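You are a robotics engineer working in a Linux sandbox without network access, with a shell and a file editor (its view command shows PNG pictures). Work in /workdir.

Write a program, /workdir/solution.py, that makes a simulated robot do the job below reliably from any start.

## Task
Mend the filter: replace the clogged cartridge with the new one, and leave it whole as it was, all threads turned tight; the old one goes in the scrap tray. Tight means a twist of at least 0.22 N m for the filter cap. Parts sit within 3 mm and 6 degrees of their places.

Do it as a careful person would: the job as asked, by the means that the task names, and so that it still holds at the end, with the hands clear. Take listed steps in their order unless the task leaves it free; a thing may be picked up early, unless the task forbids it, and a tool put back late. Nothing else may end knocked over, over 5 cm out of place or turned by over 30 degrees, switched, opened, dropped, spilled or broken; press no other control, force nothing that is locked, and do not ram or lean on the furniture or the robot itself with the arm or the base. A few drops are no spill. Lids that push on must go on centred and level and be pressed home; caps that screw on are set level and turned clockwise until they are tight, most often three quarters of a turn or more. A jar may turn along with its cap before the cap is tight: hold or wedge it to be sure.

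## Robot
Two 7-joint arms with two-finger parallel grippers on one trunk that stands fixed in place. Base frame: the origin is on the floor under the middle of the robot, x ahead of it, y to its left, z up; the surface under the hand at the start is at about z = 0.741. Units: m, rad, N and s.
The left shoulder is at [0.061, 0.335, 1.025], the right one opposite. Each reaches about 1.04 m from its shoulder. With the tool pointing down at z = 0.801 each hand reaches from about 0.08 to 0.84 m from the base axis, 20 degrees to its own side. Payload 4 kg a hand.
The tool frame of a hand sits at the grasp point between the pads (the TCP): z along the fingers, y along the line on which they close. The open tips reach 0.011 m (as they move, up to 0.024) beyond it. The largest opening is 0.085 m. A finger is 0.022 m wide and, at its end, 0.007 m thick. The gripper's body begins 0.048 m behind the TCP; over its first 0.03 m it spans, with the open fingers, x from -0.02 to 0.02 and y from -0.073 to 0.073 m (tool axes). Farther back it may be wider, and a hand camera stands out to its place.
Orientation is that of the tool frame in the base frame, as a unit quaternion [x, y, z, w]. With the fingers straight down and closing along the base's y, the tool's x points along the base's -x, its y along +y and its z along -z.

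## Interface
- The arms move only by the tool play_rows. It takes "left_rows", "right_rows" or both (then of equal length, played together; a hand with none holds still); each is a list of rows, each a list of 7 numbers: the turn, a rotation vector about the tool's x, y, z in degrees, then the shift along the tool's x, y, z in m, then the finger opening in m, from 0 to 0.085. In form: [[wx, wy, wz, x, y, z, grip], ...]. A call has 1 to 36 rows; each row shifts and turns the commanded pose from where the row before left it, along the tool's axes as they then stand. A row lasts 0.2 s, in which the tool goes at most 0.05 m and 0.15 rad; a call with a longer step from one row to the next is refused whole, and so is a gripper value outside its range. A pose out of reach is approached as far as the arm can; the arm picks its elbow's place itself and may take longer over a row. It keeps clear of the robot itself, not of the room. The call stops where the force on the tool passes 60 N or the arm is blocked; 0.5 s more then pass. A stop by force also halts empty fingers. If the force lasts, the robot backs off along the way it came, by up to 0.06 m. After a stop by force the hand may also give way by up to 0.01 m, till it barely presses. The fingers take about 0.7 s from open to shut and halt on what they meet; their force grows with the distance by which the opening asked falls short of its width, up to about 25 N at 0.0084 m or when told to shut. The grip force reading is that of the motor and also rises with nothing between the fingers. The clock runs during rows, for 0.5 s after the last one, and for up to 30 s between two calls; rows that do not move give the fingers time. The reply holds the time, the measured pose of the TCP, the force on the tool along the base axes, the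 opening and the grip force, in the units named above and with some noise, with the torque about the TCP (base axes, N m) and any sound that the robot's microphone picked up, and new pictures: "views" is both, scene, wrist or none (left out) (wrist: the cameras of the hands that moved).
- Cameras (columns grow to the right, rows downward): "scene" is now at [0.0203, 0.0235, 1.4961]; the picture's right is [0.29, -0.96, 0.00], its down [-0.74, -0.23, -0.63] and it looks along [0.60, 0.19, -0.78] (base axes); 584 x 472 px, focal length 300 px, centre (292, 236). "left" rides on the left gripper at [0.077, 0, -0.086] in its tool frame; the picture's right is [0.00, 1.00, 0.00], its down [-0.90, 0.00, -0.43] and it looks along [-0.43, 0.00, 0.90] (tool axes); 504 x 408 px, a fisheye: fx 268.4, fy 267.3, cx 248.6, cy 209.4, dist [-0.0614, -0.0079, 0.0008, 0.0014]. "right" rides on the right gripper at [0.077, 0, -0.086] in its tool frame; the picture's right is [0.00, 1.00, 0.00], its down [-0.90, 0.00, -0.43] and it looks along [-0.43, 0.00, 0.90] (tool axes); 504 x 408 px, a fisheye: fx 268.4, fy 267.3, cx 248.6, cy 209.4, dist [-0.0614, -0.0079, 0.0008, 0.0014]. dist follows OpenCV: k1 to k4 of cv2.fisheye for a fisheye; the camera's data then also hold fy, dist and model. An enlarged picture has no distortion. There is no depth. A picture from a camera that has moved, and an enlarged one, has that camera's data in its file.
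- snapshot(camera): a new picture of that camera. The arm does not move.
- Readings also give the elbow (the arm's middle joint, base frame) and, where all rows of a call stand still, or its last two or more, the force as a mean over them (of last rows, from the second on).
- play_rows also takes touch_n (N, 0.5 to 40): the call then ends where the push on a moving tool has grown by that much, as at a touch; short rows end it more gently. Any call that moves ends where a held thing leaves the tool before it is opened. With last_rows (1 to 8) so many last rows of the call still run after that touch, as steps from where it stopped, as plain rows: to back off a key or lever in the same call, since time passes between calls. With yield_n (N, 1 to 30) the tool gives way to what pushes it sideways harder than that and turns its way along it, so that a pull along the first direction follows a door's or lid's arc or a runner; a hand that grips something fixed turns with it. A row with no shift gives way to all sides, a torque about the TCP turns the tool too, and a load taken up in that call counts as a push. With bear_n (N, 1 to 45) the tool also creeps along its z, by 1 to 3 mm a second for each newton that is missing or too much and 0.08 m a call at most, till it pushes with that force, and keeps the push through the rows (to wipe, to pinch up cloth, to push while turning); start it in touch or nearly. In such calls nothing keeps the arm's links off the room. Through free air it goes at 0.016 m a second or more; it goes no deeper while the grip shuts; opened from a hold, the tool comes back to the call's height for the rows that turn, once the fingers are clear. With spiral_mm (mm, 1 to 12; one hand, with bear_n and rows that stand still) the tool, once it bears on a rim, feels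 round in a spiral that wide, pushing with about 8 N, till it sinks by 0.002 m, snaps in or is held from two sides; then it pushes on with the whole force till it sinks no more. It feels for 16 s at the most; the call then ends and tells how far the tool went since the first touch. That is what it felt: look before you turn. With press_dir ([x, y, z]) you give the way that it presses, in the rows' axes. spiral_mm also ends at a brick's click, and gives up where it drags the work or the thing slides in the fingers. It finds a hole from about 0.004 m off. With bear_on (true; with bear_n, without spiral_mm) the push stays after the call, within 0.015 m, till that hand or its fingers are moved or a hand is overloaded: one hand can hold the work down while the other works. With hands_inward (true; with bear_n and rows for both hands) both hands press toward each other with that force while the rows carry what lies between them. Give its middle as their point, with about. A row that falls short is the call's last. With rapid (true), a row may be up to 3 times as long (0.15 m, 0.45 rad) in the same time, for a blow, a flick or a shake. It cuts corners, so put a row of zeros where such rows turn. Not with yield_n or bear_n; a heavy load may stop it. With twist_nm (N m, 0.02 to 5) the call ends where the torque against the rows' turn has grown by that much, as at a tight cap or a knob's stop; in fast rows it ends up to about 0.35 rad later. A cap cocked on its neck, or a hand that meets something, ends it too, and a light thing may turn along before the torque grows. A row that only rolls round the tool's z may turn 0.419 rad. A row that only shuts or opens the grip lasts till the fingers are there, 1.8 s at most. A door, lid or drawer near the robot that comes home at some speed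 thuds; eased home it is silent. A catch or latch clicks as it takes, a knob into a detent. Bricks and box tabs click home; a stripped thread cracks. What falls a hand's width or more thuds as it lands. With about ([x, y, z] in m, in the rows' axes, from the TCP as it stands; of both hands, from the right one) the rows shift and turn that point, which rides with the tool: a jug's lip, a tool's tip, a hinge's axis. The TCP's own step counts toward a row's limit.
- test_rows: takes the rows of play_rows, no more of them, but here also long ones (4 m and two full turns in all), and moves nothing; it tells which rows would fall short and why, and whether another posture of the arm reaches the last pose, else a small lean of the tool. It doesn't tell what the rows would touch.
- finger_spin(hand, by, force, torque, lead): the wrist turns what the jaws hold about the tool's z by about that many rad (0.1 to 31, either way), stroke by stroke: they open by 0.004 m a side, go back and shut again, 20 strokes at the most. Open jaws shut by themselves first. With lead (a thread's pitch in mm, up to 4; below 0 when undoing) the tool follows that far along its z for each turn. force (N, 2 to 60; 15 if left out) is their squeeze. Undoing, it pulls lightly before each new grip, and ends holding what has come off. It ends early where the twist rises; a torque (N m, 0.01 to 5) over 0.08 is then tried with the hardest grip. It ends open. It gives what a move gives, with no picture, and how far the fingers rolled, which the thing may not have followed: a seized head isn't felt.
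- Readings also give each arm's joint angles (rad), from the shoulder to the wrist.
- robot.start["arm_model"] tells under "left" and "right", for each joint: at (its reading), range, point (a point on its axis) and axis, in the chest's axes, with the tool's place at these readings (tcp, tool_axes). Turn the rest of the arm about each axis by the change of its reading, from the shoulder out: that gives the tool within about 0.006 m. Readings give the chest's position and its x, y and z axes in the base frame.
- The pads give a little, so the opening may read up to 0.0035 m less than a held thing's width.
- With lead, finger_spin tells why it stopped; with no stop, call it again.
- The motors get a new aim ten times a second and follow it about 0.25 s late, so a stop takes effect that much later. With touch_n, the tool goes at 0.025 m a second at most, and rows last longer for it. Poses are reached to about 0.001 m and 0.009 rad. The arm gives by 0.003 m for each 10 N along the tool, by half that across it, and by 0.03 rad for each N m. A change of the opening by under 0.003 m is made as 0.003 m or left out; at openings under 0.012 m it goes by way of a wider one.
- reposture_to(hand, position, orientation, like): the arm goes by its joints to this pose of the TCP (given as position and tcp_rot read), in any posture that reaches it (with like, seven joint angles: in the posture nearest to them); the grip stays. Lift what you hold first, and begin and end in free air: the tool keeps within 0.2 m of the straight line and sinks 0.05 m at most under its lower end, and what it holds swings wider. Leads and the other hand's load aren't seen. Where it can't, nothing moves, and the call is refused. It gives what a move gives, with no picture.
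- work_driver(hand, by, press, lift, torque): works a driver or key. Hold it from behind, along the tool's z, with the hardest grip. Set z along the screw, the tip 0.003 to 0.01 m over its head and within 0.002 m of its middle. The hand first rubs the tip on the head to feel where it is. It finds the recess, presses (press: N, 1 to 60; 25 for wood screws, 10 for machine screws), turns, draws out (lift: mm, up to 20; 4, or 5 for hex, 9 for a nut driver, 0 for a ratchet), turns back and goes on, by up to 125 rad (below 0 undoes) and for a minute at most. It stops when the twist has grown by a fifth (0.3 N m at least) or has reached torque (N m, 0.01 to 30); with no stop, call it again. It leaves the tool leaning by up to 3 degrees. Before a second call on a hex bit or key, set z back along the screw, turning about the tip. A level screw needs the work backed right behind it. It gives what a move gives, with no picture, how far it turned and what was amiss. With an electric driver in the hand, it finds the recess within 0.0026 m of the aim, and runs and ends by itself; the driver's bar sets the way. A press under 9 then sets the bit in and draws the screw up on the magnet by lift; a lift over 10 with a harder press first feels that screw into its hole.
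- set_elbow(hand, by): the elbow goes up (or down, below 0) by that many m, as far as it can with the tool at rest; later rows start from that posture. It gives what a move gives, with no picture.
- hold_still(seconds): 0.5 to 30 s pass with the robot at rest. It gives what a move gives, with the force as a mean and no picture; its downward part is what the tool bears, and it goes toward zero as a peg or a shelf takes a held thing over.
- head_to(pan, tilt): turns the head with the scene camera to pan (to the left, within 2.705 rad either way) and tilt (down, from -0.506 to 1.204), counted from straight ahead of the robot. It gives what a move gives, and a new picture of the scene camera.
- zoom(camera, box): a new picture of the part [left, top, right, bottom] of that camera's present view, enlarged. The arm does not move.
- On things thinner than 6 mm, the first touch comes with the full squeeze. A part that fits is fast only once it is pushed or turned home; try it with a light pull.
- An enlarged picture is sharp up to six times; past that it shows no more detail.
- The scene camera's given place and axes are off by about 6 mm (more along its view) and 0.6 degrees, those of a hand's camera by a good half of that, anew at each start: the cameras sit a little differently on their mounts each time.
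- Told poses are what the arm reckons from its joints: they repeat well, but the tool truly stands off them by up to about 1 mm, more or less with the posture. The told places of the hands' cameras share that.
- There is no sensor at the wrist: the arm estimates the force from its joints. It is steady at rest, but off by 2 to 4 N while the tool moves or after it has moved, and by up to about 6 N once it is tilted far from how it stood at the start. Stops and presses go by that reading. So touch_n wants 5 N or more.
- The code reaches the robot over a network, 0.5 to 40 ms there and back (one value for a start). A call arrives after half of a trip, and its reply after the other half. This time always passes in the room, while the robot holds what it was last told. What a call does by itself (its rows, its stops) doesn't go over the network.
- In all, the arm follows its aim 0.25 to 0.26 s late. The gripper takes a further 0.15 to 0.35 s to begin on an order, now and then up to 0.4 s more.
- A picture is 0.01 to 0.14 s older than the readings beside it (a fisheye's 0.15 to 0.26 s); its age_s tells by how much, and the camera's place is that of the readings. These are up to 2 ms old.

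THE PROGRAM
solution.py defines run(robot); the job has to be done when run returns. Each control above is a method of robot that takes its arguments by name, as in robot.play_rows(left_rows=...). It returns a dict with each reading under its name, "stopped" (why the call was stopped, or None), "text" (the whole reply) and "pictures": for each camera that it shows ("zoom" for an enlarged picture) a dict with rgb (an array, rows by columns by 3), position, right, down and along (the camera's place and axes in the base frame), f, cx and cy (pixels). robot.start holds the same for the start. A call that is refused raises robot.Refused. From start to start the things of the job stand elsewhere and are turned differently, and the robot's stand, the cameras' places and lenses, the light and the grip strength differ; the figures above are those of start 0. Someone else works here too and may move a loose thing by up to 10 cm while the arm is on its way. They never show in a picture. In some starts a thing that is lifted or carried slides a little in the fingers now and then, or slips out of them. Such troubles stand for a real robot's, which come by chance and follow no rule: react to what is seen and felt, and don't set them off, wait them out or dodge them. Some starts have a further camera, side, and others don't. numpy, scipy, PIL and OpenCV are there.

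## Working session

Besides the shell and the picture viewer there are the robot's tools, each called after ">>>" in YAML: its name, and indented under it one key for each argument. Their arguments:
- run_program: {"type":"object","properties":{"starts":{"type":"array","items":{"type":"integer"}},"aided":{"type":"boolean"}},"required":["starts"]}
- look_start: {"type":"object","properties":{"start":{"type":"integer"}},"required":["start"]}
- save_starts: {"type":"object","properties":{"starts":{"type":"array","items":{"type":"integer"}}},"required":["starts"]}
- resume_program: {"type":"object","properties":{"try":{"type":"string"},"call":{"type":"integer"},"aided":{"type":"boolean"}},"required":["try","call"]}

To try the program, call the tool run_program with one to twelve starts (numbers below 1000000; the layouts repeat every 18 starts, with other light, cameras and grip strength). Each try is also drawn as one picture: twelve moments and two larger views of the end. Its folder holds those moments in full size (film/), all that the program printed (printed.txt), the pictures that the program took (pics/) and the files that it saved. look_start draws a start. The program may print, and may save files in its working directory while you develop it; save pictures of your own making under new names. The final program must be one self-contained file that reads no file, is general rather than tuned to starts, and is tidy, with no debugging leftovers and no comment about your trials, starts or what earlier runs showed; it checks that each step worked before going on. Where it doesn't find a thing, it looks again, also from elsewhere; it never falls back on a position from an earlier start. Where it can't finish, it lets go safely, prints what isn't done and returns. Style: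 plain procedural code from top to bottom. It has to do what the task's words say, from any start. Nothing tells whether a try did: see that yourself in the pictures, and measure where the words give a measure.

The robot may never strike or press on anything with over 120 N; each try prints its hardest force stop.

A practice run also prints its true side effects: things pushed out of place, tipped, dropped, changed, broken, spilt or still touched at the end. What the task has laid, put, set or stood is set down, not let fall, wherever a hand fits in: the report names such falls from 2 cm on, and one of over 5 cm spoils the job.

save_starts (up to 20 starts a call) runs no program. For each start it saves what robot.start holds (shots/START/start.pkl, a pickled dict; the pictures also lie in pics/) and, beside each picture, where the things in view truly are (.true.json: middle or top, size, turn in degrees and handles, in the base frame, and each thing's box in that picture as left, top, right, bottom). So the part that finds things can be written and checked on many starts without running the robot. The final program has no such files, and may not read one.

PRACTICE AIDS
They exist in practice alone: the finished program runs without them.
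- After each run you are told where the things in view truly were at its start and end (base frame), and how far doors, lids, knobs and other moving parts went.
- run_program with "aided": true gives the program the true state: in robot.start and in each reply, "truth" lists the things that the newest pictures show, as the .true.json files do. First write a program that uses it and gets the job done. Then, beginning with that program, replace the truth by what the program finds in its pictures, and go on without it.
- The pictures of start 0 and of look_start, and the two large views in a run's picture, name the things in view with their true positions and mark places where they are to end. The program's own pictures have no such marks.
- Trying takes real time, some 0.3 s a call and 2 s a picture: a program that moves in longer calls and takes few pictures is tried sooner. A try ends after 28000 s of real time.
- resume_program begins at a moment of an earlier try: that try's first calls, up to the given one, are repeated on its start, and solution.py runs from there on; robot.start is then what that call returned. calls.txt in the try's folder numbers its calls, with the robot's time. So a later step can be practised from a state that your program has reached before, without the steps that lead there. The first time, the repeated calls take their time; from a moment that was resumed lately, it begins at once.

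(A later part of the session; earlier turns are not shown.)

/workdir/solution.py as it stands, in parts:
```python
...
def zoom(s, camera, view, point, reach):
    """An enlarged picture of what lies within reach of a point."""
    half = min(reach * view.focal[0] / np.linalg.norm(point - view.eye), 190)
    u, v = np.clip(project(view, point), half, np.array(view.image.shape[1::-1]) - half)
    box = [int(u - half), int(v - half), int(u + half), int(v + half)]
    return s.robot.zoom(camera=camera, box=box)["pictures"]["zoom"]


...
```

>>> run_program:
  starts: [3005,3006,3007,3008,3009,3010,3011,3012,3013,3014,3019,3020]

```text
start 3005: the program ran to its end; ended at 497 s after 277 calls; force stops 0; side effects: none; picture: runs/031_start3005/film.png
truly, at the start (base frame, m): new cartridge middle [0.507, 0.235, 0.793], turned -126.0 degrees; filter bowl middle [0.526, 0.125, 0.837], turned -81.0 degrees; filter cap middle [0.526, 0.125, 0.887], turned -81.0 degrees; clogged cartridge middle [0.526, 0.125, 0.833], turned -81.0 degrees; scrap tray top [0.54, -0.033, 0.759], turned -81.0 degrees; green coupling middle [0.537, 0.447, 0.763], turned -116.0 degrees; blue coupling middle [0.575, 0.514, 0.763], turned -84.0 degrees; orange coupling middle [0.63, 0.461, 0.763], turned -112.0 degrees; scrap tray middle [0.54, -0.033, 0.77], turned -81.0 degrees; pink coupling middle [0.667, 0.528, 0.763], turned -84.0 degrees; green tube middle [0.506, 0.658, 0.759]; filter body middle [0.526, 0.125, 0.823], turned -81.0 degrees; orange tube middle [0.599, 0.672, 0.759]; filter leaflet middle [0.752, 0.159, 0.888], turned -81.0 degrees; inlet block middle [0.788, 0.523, 0.794], turned -81.0 degrees; filter work board middle [0.585, 0.134, 0.751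], turned -81.0 degrees
truly, at the end (base frame, m): new cartridge middle [0.525, 0.123, 0.833], turned -137.0 degrees; filter bowl middle [0.526, 0.124, 0.837], turned -81.0 degrees; filter cap middle [0.526, 0.124, 0.887], turned 179.0 degrees; clogged cartridge middle [0.54, -0.033, 0.797], turned -95.0 degrees; scrap tray top [0.54, -0.033, 0.759], turned -81.0 degrees; filter body middle [0.526, 0.124, 0.823], turned -81.0 degrees; scrap tray middle [0.54, -0.033, 0.77], turned -81.0 degrees; filter work board middle [0.585, 0.133, 0.751], turned -81.0 degrees; filter leaflet middle [0.752, 0.159, 0.888], turned -81.0 degrees
The filter is mended.

start 3006: the program ran to its end; ended at 504 s after 277 calls; force stops 0; side effects: none; picture: runs/031_start3006/film.png
truly, at the start (base frame, m): new cartridge middle [0.57, 0.248, 0.78], turned -20.0 degrees; filter bowl middle [0.544, 0.115, 0.824], turned -89.0 degrees; filter cap middle [0.544, 0.115, 0.874], turned -89.0 degrees; clogged cartridge middle [0.544, 0.115, 0.82], turned -89.0 degrees; scrap tray top [0.536, -0.043, 0.746], turned -89.0 degrees; scrap tray middle [0.536, -0.043, 0.757], turned -89.0 degrees; green coupling middle [0.599, 0.433, 0.75], turned -124.0 degrees; filter body middle [0.544, 0.115, 0.81], turned -89.0 degrees; filter work board middle [0.604, 0.116, 0.738], turned -89.0 degrees; blue coupling middle [0.645, 0.494, 0.75], turned -91.0 degrees; orange coupling middle [0.693, 0.434, 0.75], turned -119.0 degrees; filter leaflet middle [0.773, 0.118, 0.875], turned -89.0 degrees
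truly, at the end (base frame, m): new cartridge middle [0.544, 0.115, 0.82], turned -35.0 degrees; filter bowl middle [0.544, 0.116, 0.824], turned -89.0 degrees; filter cap middle [0.544, 0.115, 0.874], turned 166.0 degrees; clogged cartridge middle [0.539, -0.043, 0.784], turned -103.0 degrees; scrap tray top [0.537, -0.043, 0.746], turned -89.0 degrees; filter body middle [0.544, 0.115, 0.81], turned -89.0 degrees; scrap tray middle [0.537, -0.043, 0.757], turned -89.0 degrees; filter work board middle [0.604, 0.116, 0.738], turned -89.0 degrees
The filter is mended.

start 3007: the program ran to its end; ended at 568 s after 324 calls; force stops 0; side effects: none; picture: runs/031_start3007/film.png
truly, at the start (base frame, m): new cartridge middle [0.453, 0.219, 0.789], turned 132.0 degrees; filter bowl middle [0.544, 0.053, 0.833], turned -78.0 degrees; filter cap middle [0.544, 0.053, 0.883], turned -78.0 degrees; clogged cartridge middle [0.544, 0.053, 0.829], turned -78.0 degrees; scrap tray top [0.566, -0.104, 0.755], turned -78.0 degrees; green coupling middle [0.537, 0.375, 0.759], turned -113.0 degrees; scrap tray middle [0.566, -0.104, 0.766], turned -78.0 degrees; blue coupling middle [0.571, 0.444, 0.759], turned -81.0 degrees; orange coupling middle [0.629, 0.394, 0.759], turned -109.0 degrees; filter body middle [0.544, 0.053, 0.819], turned -78.0 degrees; pink coupling middle [0.663, 0.463, 0.759], turned -81.0 degrees; filter work board middle [0.602, 0.065, 0.747], turned -78.0 degrees; filter leaflet middle [0.768, 0.099, 0.884], turned -78.0 degrees; green tube middle [0.495, 0.584, 0.755]
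truly, at the end (base frame, m): new cartridge middle [0.543, 0.053, 0.829], turned 118.0 degrees; filter bowl middle [0.544, 0.053, 0.833], turned -79.0 degrees; filter cap middle [0.543, 0.053, 0.883], turned 180.0 degrees; clogged cartridge middle [0.566, -0.105, 0.793], turned -86.0 degrees; scrap tray top [0.566, -0.104, 0.755], turned -78.0 degrees; filter body middle [0.543, 0.053, 0.819], turned -78.0 degrees; filter work board middle [0.602, 0.065, 0.747], turned -78.0 degrees; scrap tray middle [0.566, -0.104, 0.766], turned -78.0 degrees
Trying again: the fingers did not get hold of the cap
The filter is mended.

start 3008: the program ran to its end; ended at 501 s after 277 calls; force stops 0; side effects: none; picture: runs/031_start3008/film.png
truly, at the start (base frame, m): new cartridge middle [0.415, 0.283, 0.781], turned 57.0 degrees; filter bowl middle [0.494, 0.106, 0.825], turned -80.0 degrees; filter cap middle [0.494, 0.106, 0.875], turned -80.0 degrees; clogged cartridge middle [0.494, 0.106, 0.821], turned -80.0 degrees; scrap tray top [0.511, -0.052, 0.747], turned -80.0 degrees; scrap tray middle [0.511, -0.052, 0.758], turned -80.0 degrees; filter body middle [0.494, 0.106, 0.811], turned -80.0 degrees; green coupling middle [0.499, 0.429, 0.751], turned -115.0 degrees; filter work board middle [0.554, 0.116, 0.739], turned -80.0 degrees; filter leaflet middle [0.72, 0.144, 0.876], turned -80.0 degrees
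truly, at the end (base frame, m): new cartridge middle [0.493, 0.106, 0.821], turned 37.0 degrees; filter bowl middle [0.494, 0.107, 0.825], turned -82.0 degrees; filter cap middle [0.494, 0.106, 0.875], turned -180.0 degrees; clogged cartridge middle [0.513, -0.051, 0.785], turned -93.0 degrees; scrap tray top [0.511, -0.051, 0.747], turned -80.0 degrees; filter body middle [0.494, 0.106, 0.811], turned -80.0 degrees; scrap tray middle [0.511, -0.051, 0.758], turned -80.0 degrees; filter work board middle [0.554, 0.116, 0.739], turned -80.0 degrees; filter leaflet middle [0.72, 0.145, 0.876], turned -80.0 degrees
The filter is mended.

start 3009: the program ran to its end; ended at 516 s after 278 calls; force stops 0; side effects: none; picture: runs/031_start3009/film.png
truly, at the start (base frame, m): new cartridge middle [0.583, 0.283, 0.791], turned 156.0 degrees; filter bowl middle [0.524, 0.073, 0.835], turned -87.0 degrees; filter cap middle [0.524, 0.073, 0.885], turned -87.0 degrees; clogged cartridge middle [0.524, 0.073, 0.831], turned -87.0 degrees; scrap tray top [0.521, -0.086, 0.757], turned -87.0 degrees; filter body middle [0.524, 0.073, 0.82], turned -87.0 degrees; scrap tray middle [0.521, -0.086, 0.768], turned -87.0 degrees; filter work board middle [0.584, 0.076, 0.748], turned -87.0 degrees; green coupling middle [0.567, 0.393, 0.761], turned -122.0 degrees
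truly, at the end (base frame, m): new cartridge middle [0.523, 0.073, 0.831], turned 133.0 degrees; filter bowl middle [0.522, 0.074, 0.835], turned -88.0 degrees; filter cap middle [0.523, 0.073, 0.885], turned 174.0 degrees; clogged cartridge middle [0.522, -0.085, 0.795], turned -100.0 degrees; scrap tray top [0.521, -0.085, 0.757], turned -87.0 degrees; filter body middle [0.523, 0.073, 0.82], turned -87.0 degrees; scrap tray middle [0.521, -0.085, 0.768], turned -87.0 degrees; filter work board middle [0.583, 0.076, 0.748], turned -87.0 degrees; filter leaflet middle [0.752, 0.084, 0.885], turned -87.0 degrees
The filter is mended.

start 3010: the program ran to its end; ended at 501 s after 282 calls; force stops 0; side effects: none; picture: runs/031_start3010/film.png
truly, at the start (base frame, m): new cartridge middle [0.66, -0.117, 0.794], turned 79.0 degrees; filter bowl middle [0.557, -0.153, 0.838], turned -105.0 degrees; filter cap middle [0.557, -0.153, 0.888], turned -105.0 degrees; clogged cartridge middle [0.557, -0.153, 0.834], turned -105.0 degrees; scrap tray top [0.508, -0.303, 0.76], turned -105.0 degrees; scrap tray middle [0.508, -0.303, 0.771], turned -105.0 degrees; filter body middle [0.557, -0.153, 0.824], turned -105.0 degrees; green coupling middle [0.694, 0.14, 0.764], turned -139.0 degrees; filter work board middle [0.615, -0.168, 0.752], turned -105.0 degrees; orange coupling middle [0.785, 0.116, 0.764], turned -135.0 degrees; blue coupling middle [0.755, 0.186, 0.764], turned -107.0 degrees; filter leaflet middle [0.778, -0.21, 0.889], turned -105.0 degrees
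truly, at the end (base frame, m): new cartridge middle [0.557, -0.153, 0.834], turned 78.0 degrees; filter bowl middle [0.556, -0.153, 0.838], turned -104.0 degrees; filter cap middle [0.557, -0.153, 0.888], turned 155.0 degrees; clogged cartridge middle [0.511, -0.302, 0.798], turned -121.0 degrees; scrap tray top [0.508, -0.303, 0.76], turned -105.0 degrees; scrap tray middle [0.508, -0.303, 0.771], turned -105.0 degrees; filter body middle [0.557, -0.153, 0.824], turned -105.0 degrees; filter work board middle [0.615, -0.168, 0.752], turned -105.0 degrees; filter leaflet middle [0.778, -0.211, 0.889], turned -105.0 degrees
The filter is mended.

start 3011: the program ran to its end; ended at 687 s after 412 calls; force stops 0; side effects: none; picture: runs/031_start3011/film.png
truly, at the start (base frame, m): new cartridge middle [0.51, 0.076, 0.78], turned -150.0 degrees; filter bowl middle [0.514, -0.112, 0.824], turned -96.0 degrees; filter cap middle [0.514, -0.112, 0.874], turned -96.0 degrees; clogged cartridge middle [0.514, -0.112, 0.82], turned -96.0 degrees; scrap tray top [0.487, -0.268, 0.746], turned -96.0 degrees; scrap tray middle [0.487, -0.268, 0.757], turned -96.0 degrees; filter body middle [0.514, -0.112, 0.81], turned -96.0 degrees; filter work board middle [0.573, -0.119, 0.738], turned -96.0 degrees; filter leaflet middle [0.741, -0.136, 0.875], turned -96.0 degrees
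truly, at the end (base frame, m): new cartridge middle [0.513, -0.112, 0.82], turned -170.0 degrees; filter bowl middle [0.513, -0.112, 0.824], turned -93.0 degrees; filter cap middle [0.513, -0.112, 0.874], turned 164.0 degrees; clogged cartridge middle [0.487, -0.266, 0.784], turned -114.0 degrees; scrap tray top [0.487, -0.268, 0.746], turned -96.0 degrees; scrap tray middle [0.487, -0.268, 0.757], turned -96.0 degrees; filter body middle [0.513, -0.112, 0.81], turned -96.0 degrees; filter work board middle [0.573, -0.118, 0.738], turned -96.0 degrees; filter leaflet middle [0.741, -0.136, 0.875], turned -96.0 degrees
Trying again: the bowl does not go down in its place
Trying again: the fingers did not get hold of the bowl
The filter is mended.

start 3012: the program ran to its end; ended at 575 s after 327 calls; force stops 0; side effects: none; picture: runs/031_start3012/film.png
truly, at the start (base frame, m): new cartridge middle [0.732, 0.158, 0.791], turned 126.0 degrees; filter bowl middle [0.673, -0.006, 0.835], turned -101.0 degrees; filter cap middle [0.673, -0.006, 0.884], turned -101.0 degrees; clogged cartridge middle [0.673, -0.006, 0.831], turned -101.0 degrees; scrap tray top [0.633, -0.159, 0.757], turned -101.0 degrees; filter body middle [0.673, -0.006, 0.82], turned -101.0 degrees; scrap tray middle [0.633, -0.159, 0.768], turned -101.0 degrees; filter work board middle [0.732, -0.017, 0.748], turned -101.0 degrees
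truly, at the end (base frame, m): new cartridge middle [0.674, -0.005, 0.831], turned 108.0 degrees; filter bowl middle [0.674, -0.005, 0.835], turned -102.0 degrees; filter cap middle [0.674, -0.005, 0.884], turned -21.0 degrees; clogged cartridge middle [0.637, -0.159, 0.795], turned -113.0 degrees; scrap tray top [0.633, -0.159, 0.757], turned -101.0 degrees; filter body middle [0.674, -0.005, 0.82], turned -101.0 degrees
The filter is mended.

start 3013: the program ran to its end; ended at 546 s after 298 calls; force stops 0; side effects: none; picture: runs/031_start3013/film.png
truly, at the start (base frame, m): new cartridge middle [0.496, 0.206, 0.78], turned -19.0 degrees; filter bowl middle [0.502, -0.016, 0.824], turned -100.0 degrees; filter cap middle [0.502, -0.016, 0.874], turned -100.0 degrees; clogged cartridge middle [0.502, -0.016, 0.82], turned -100.0 degrees; scrap tray top [0.466, -0.17, 0.746], turned -100.0 degrees; scrap tray middle [0.466, -0.17, 0.757], turned -100.0 degrees; filter body middle [0.502, -0.016, 0.809], turned -100.0 degrees; green coupling middle [0.614, 0.287, 0.75], turned -134.0 degrees; filter work board middle [0.561, -0.026, 0.737], turned -100.0 degrees; orange coupling middle [0.706, 0.271, 0.75], turned -130.0 degrees; blue coupling middle [0.67, 0.338, 0.75], turned -102.0 degrees; filter leaflet middle [0.728, -0.055, 0.874], turned -100.0 degrees
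truly, at the end (base frame, m): new cartridge middle [0.503, -0.015, 0.82], turned -42.0 degrees; filter bowl middle [0.503, -0.016, 0.824], turned -76.0 degrees; filter cap middle [0.502, -0.016, 0.874], turned 154.0 degrees; clogged cartridge middle [0.467, -0.171, 0.784], turned -112.0 degrees; scrap tray top [0.466, -0.17, 0.746], turned -100.0 degrees; filter body middle [0.502, -0.016, 0.809], turned -100.0 degrees; scrap tray middle [0.466, -0.17, 0.757], turned -100.0 degrees; filter work board middle [0.561, -0.026, 0.737], turned -100.0 degrees
The filter is mended.

start 3014: the program ran to its end; ended at 515 s after 277 calls; force stops 0; side effects: none; picture: runs/031_start3014/film.png
truly, at the start (base frame, m): new cartridge middle [0.479, 0.139, 0.782], turned -103.0 degrees; filter bowl middle [0.434, -0.049, 0.826], turned -88.0 degrees; filter cap middle [0.434, -0.049, 0.876], turned -88.0 degrees; clogged cartridge middle [0.434, -0.049, 0.822], turned -88.0 degrees; scrap tray top [0.431, -0.207, 0.748], turned -88.0 degrees; scrap tray middle [0.431, -0.207, 0.759], turned -88.0 degrees; filter body middle [0.434, -0.049, 0.811], turned -88.0 degrees; filter leaflet middle [0.663, -0.039, 0.877], turned -88.0 degrees; green coupling middle [0.48, 0.271, 0.752], turned -122.0 degrees; filter work board middle [0.494, -0.046, 0.739], turned -88.0 degrees; orange coupling middle [0.574, 0.275, 0.752], turned -118.0 degrees; blue coupling middle [0.525, 0.333, 0.752], turned -90.0 degrees
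truly, at the end (base frame, m): new cartridge middle [0.434, -0.049, 0.822], turned -115.0 degrees; filter bowl middle [0.434, -0.049, 0.826], turned -87.0 degrees; filter cap middle [0.434, -0.048, 0.876], turned 172.0 degrees; clogged cartridge middle [0.432, -0.207, 0.786], turned -106.0 degrees; scrap tray top [0.431, -0.207, 0.748], turned -88.0 degrees; scrap tray middle [0.431, -0.207, 0.759], turned -88.0 degrees; filter body middle [0.434, -0.048, 0.811], turned -88.0 degrees; filter leaflet middle [0.663, -0.039, 0.877], turned -88.0 degrees; green tube middle [0.472, 0.483, 0.747]; filter work board middle [0.494, -0.046, 0.739], turned -88.0 degrees; blue coupling middle [0.525, 0.333, 0.752], turned -90.0 degrees; orange tube middle [0.566, 0.487, 0.747]; green coupling middle [0.463, 0.696, 0.752], turned -86.0 degrees; green coupling middle [0.48, 0.271, 0.752], turned -122.0 degrees
The filter is mended.

start 3019: the program ran to its end; ended at 528 s after 278 calls; force stops 0; side effects: none; picture: runs/031_start3019/film.png
truly, at the start (base frame, m): new cartridge middle [0.523, 0.125, 0.795], turned -112.0 degrees; filter bowl middle [0.642, -0.002, 0.839], turned -86.0 degrees; filter cap middle [0.642, -0.002, 0.889], turned -86.0 degrees; clogged cartridge middle [0.642, -0.002, 0.835], turned -86.0 degrees; scrap tray top [0.642, -0.16, 0.761], turned -86.0 degrees; green coupling middle [0.68, 0.319, 0.765], turned -121.0 degrees; filter body middle [0.642, -0.002, 0.825], turned -86.0 degrees; blue coupling middle [0.723, 0.382, 0.765], turned -89.0 degrees; orange coupling middle [0.774, 0.325, 0.765], turned -117.0 degrees; scrap tray middle [0.642, -0.16, 0.772], turned -86.0 degrees; filter work board middle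 [0.702, 0.002, 0.753], turned -86.0 degrees
truly, at the end (base frame, m): new cartridge middle [0.641, -0.001, 0.835], turned -117.0 degrees; filter bowl middle [0.642, -0.001, 0.839], turned -86.0 degrees; filter cap middle [0.641, -0.001, 0.889], turned 174.0 degrees; clogged cartridge middle [0.645, -0.159, 0.799], turned -96.0 degrees; scrap tray top [0.642, -0.16, 0.761], turned -86.0 degrees; filter body middle [0.641, -0.001, 0.825], turned -86.0 degrees
The filter is mended.

start 3020: the program ran to its end; ended at 529 s after 297 calls; force stops 0; side effects: none; picture: runs/031_start3020/film.png
truly, at the start (base frame, m): new cartridge middle [0.522, 0.349, 0.796], turned 80.0 degrees; filter bowl middle [0.495, 0.14, 0.84], turned -85.0 degrees; filter cap middle [0.495, 0.14, 0.889], turned -85.0 degrees; clogged cartridge middle [0.495, 0.14, 0.836], turned -85.0 degrees; scrap tray top [0.498, -0.019, 0.762], turned -85.0 degrees; scrap tray middle [0.498, -0.019, 0.773], turned -85.0 degrees; green coupling middle [0.528, 0.461, 0.766], turned -120.0 degrees; filter body middle [0.495, 0.14, 0.825], turned -85.0 degrees; blue coupling middle [0.571, 0.524, 0.766], turned -88.0 degrees; filter work board middle [0.555, 0.144, 0.753], turned -85.0 degrees; orange coupling middle [0.622, 0.468, 0.766], turned -116.0 degrees; filter leaflet middle [0.723, 0.158, 0.89], turned -85.0 degrees; pink coupling middle [0.664, 0.532, 0.766], turned -88.0 degrees; green tube middle [0.512, 0.673, 0.761]
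truly, at the end (base frame, m): new cartridge middle [0.496, 0.14, 0.836], turned 52.0 degrees; filter bowl middle [0.495, 0.14, 0.84], turned -80.0 degrees; filter cap middle [0.495, 0.14, 0.889], turned 172.0 degrees; clogged cartridge middle [0.5, -0.017, 0.8], turned -101.0 degrees; scrap tray top [0.498, -0.019, 0.762], turned -85.0 degrees; filter body middle [0.495, 0.14, 0.825], turned -86.0 degrees; scrap tray middle [0.498, -0.019, 0.773], turned -85.0 degrees; filter work board middle [0.555, 0.144, 0.753], turned -85.0 degrees; filter leaflet middle [0.723, 0.158, 0.89], turned -85.0 degrees
The filter is mended.
```

```bash
cd /workdir/runs; python - <<'E'
import glob
from PIL import Image, ImageDraw
rows=[]
for r in ('031_start3011','031_start3007','030_start2038'):
    rows+=sorted(glob.glob(r+'/pics/*zoom.png'))[7:]
    rows+=[None]*(-len(rows)%9)
W=Image.new('RGB',(1800,200*len(rows)//9))
for i,f in enumerate(rows):
    if f:
        m=Image.open(f).convert('RGB').resize((200,200),Image.LANCZOS); ImageDraw.Draw(m).text((2,2),f[9:13]+' '+f.split('/')[-1][:3],fill=(255,255,0)); W.paste(m,(i%9*200,i//9*200))
W.save('/tmp/m.png')
E
md5sum /workdir/solution.py 031_start3020/solution.py 030_start2020/solution.py
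```

```text
96cef951ac958061061a44412fbb5014  /workdir/solution.py
96cef951ac958061061a44412fbb5014  031_start3020/solution.py
96cef951ac958061061a44412fbb5014  030_start2020/solution.py
```

View /tmp/m.png

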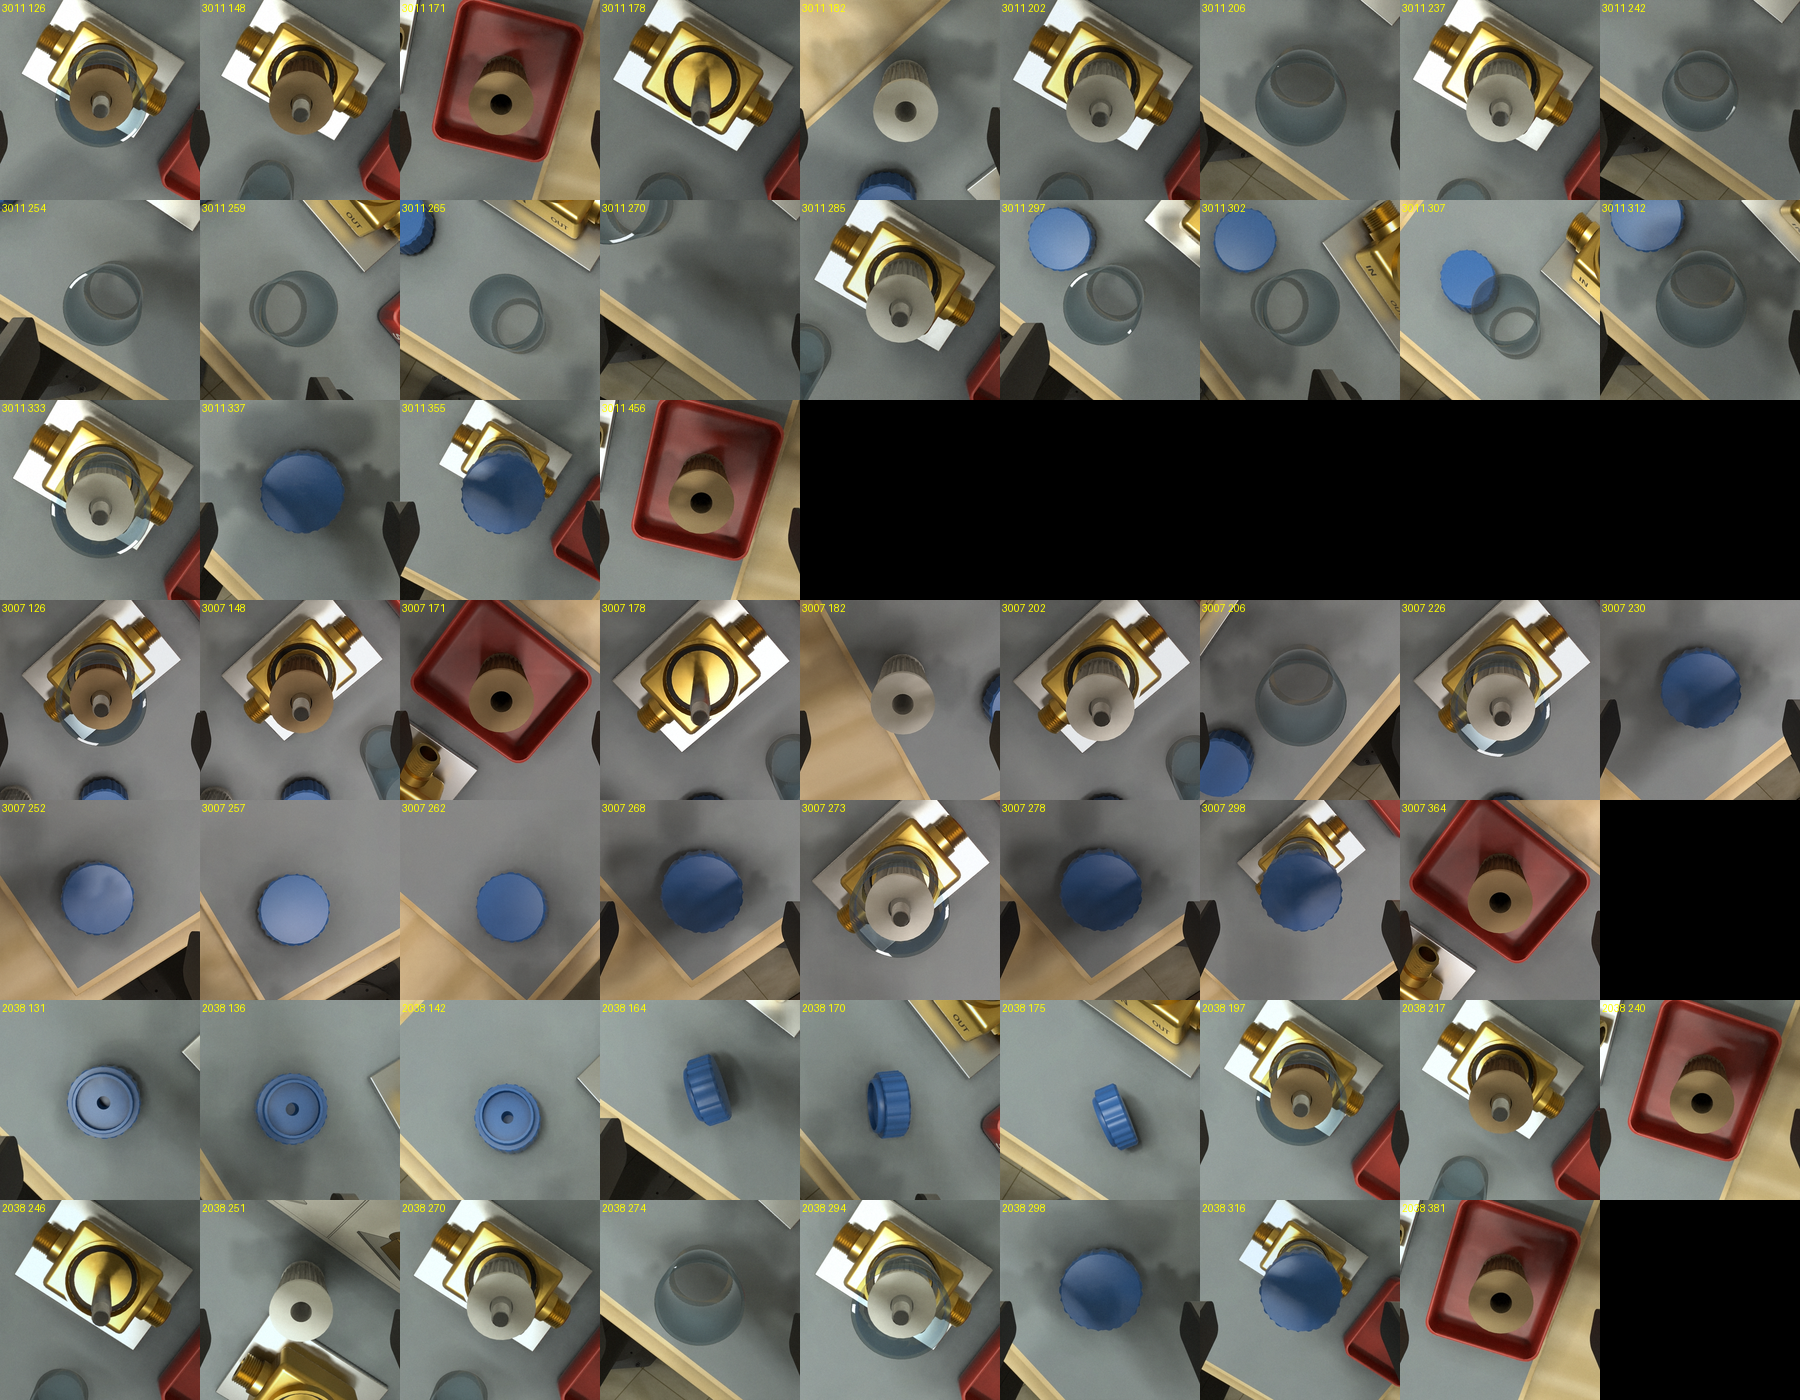

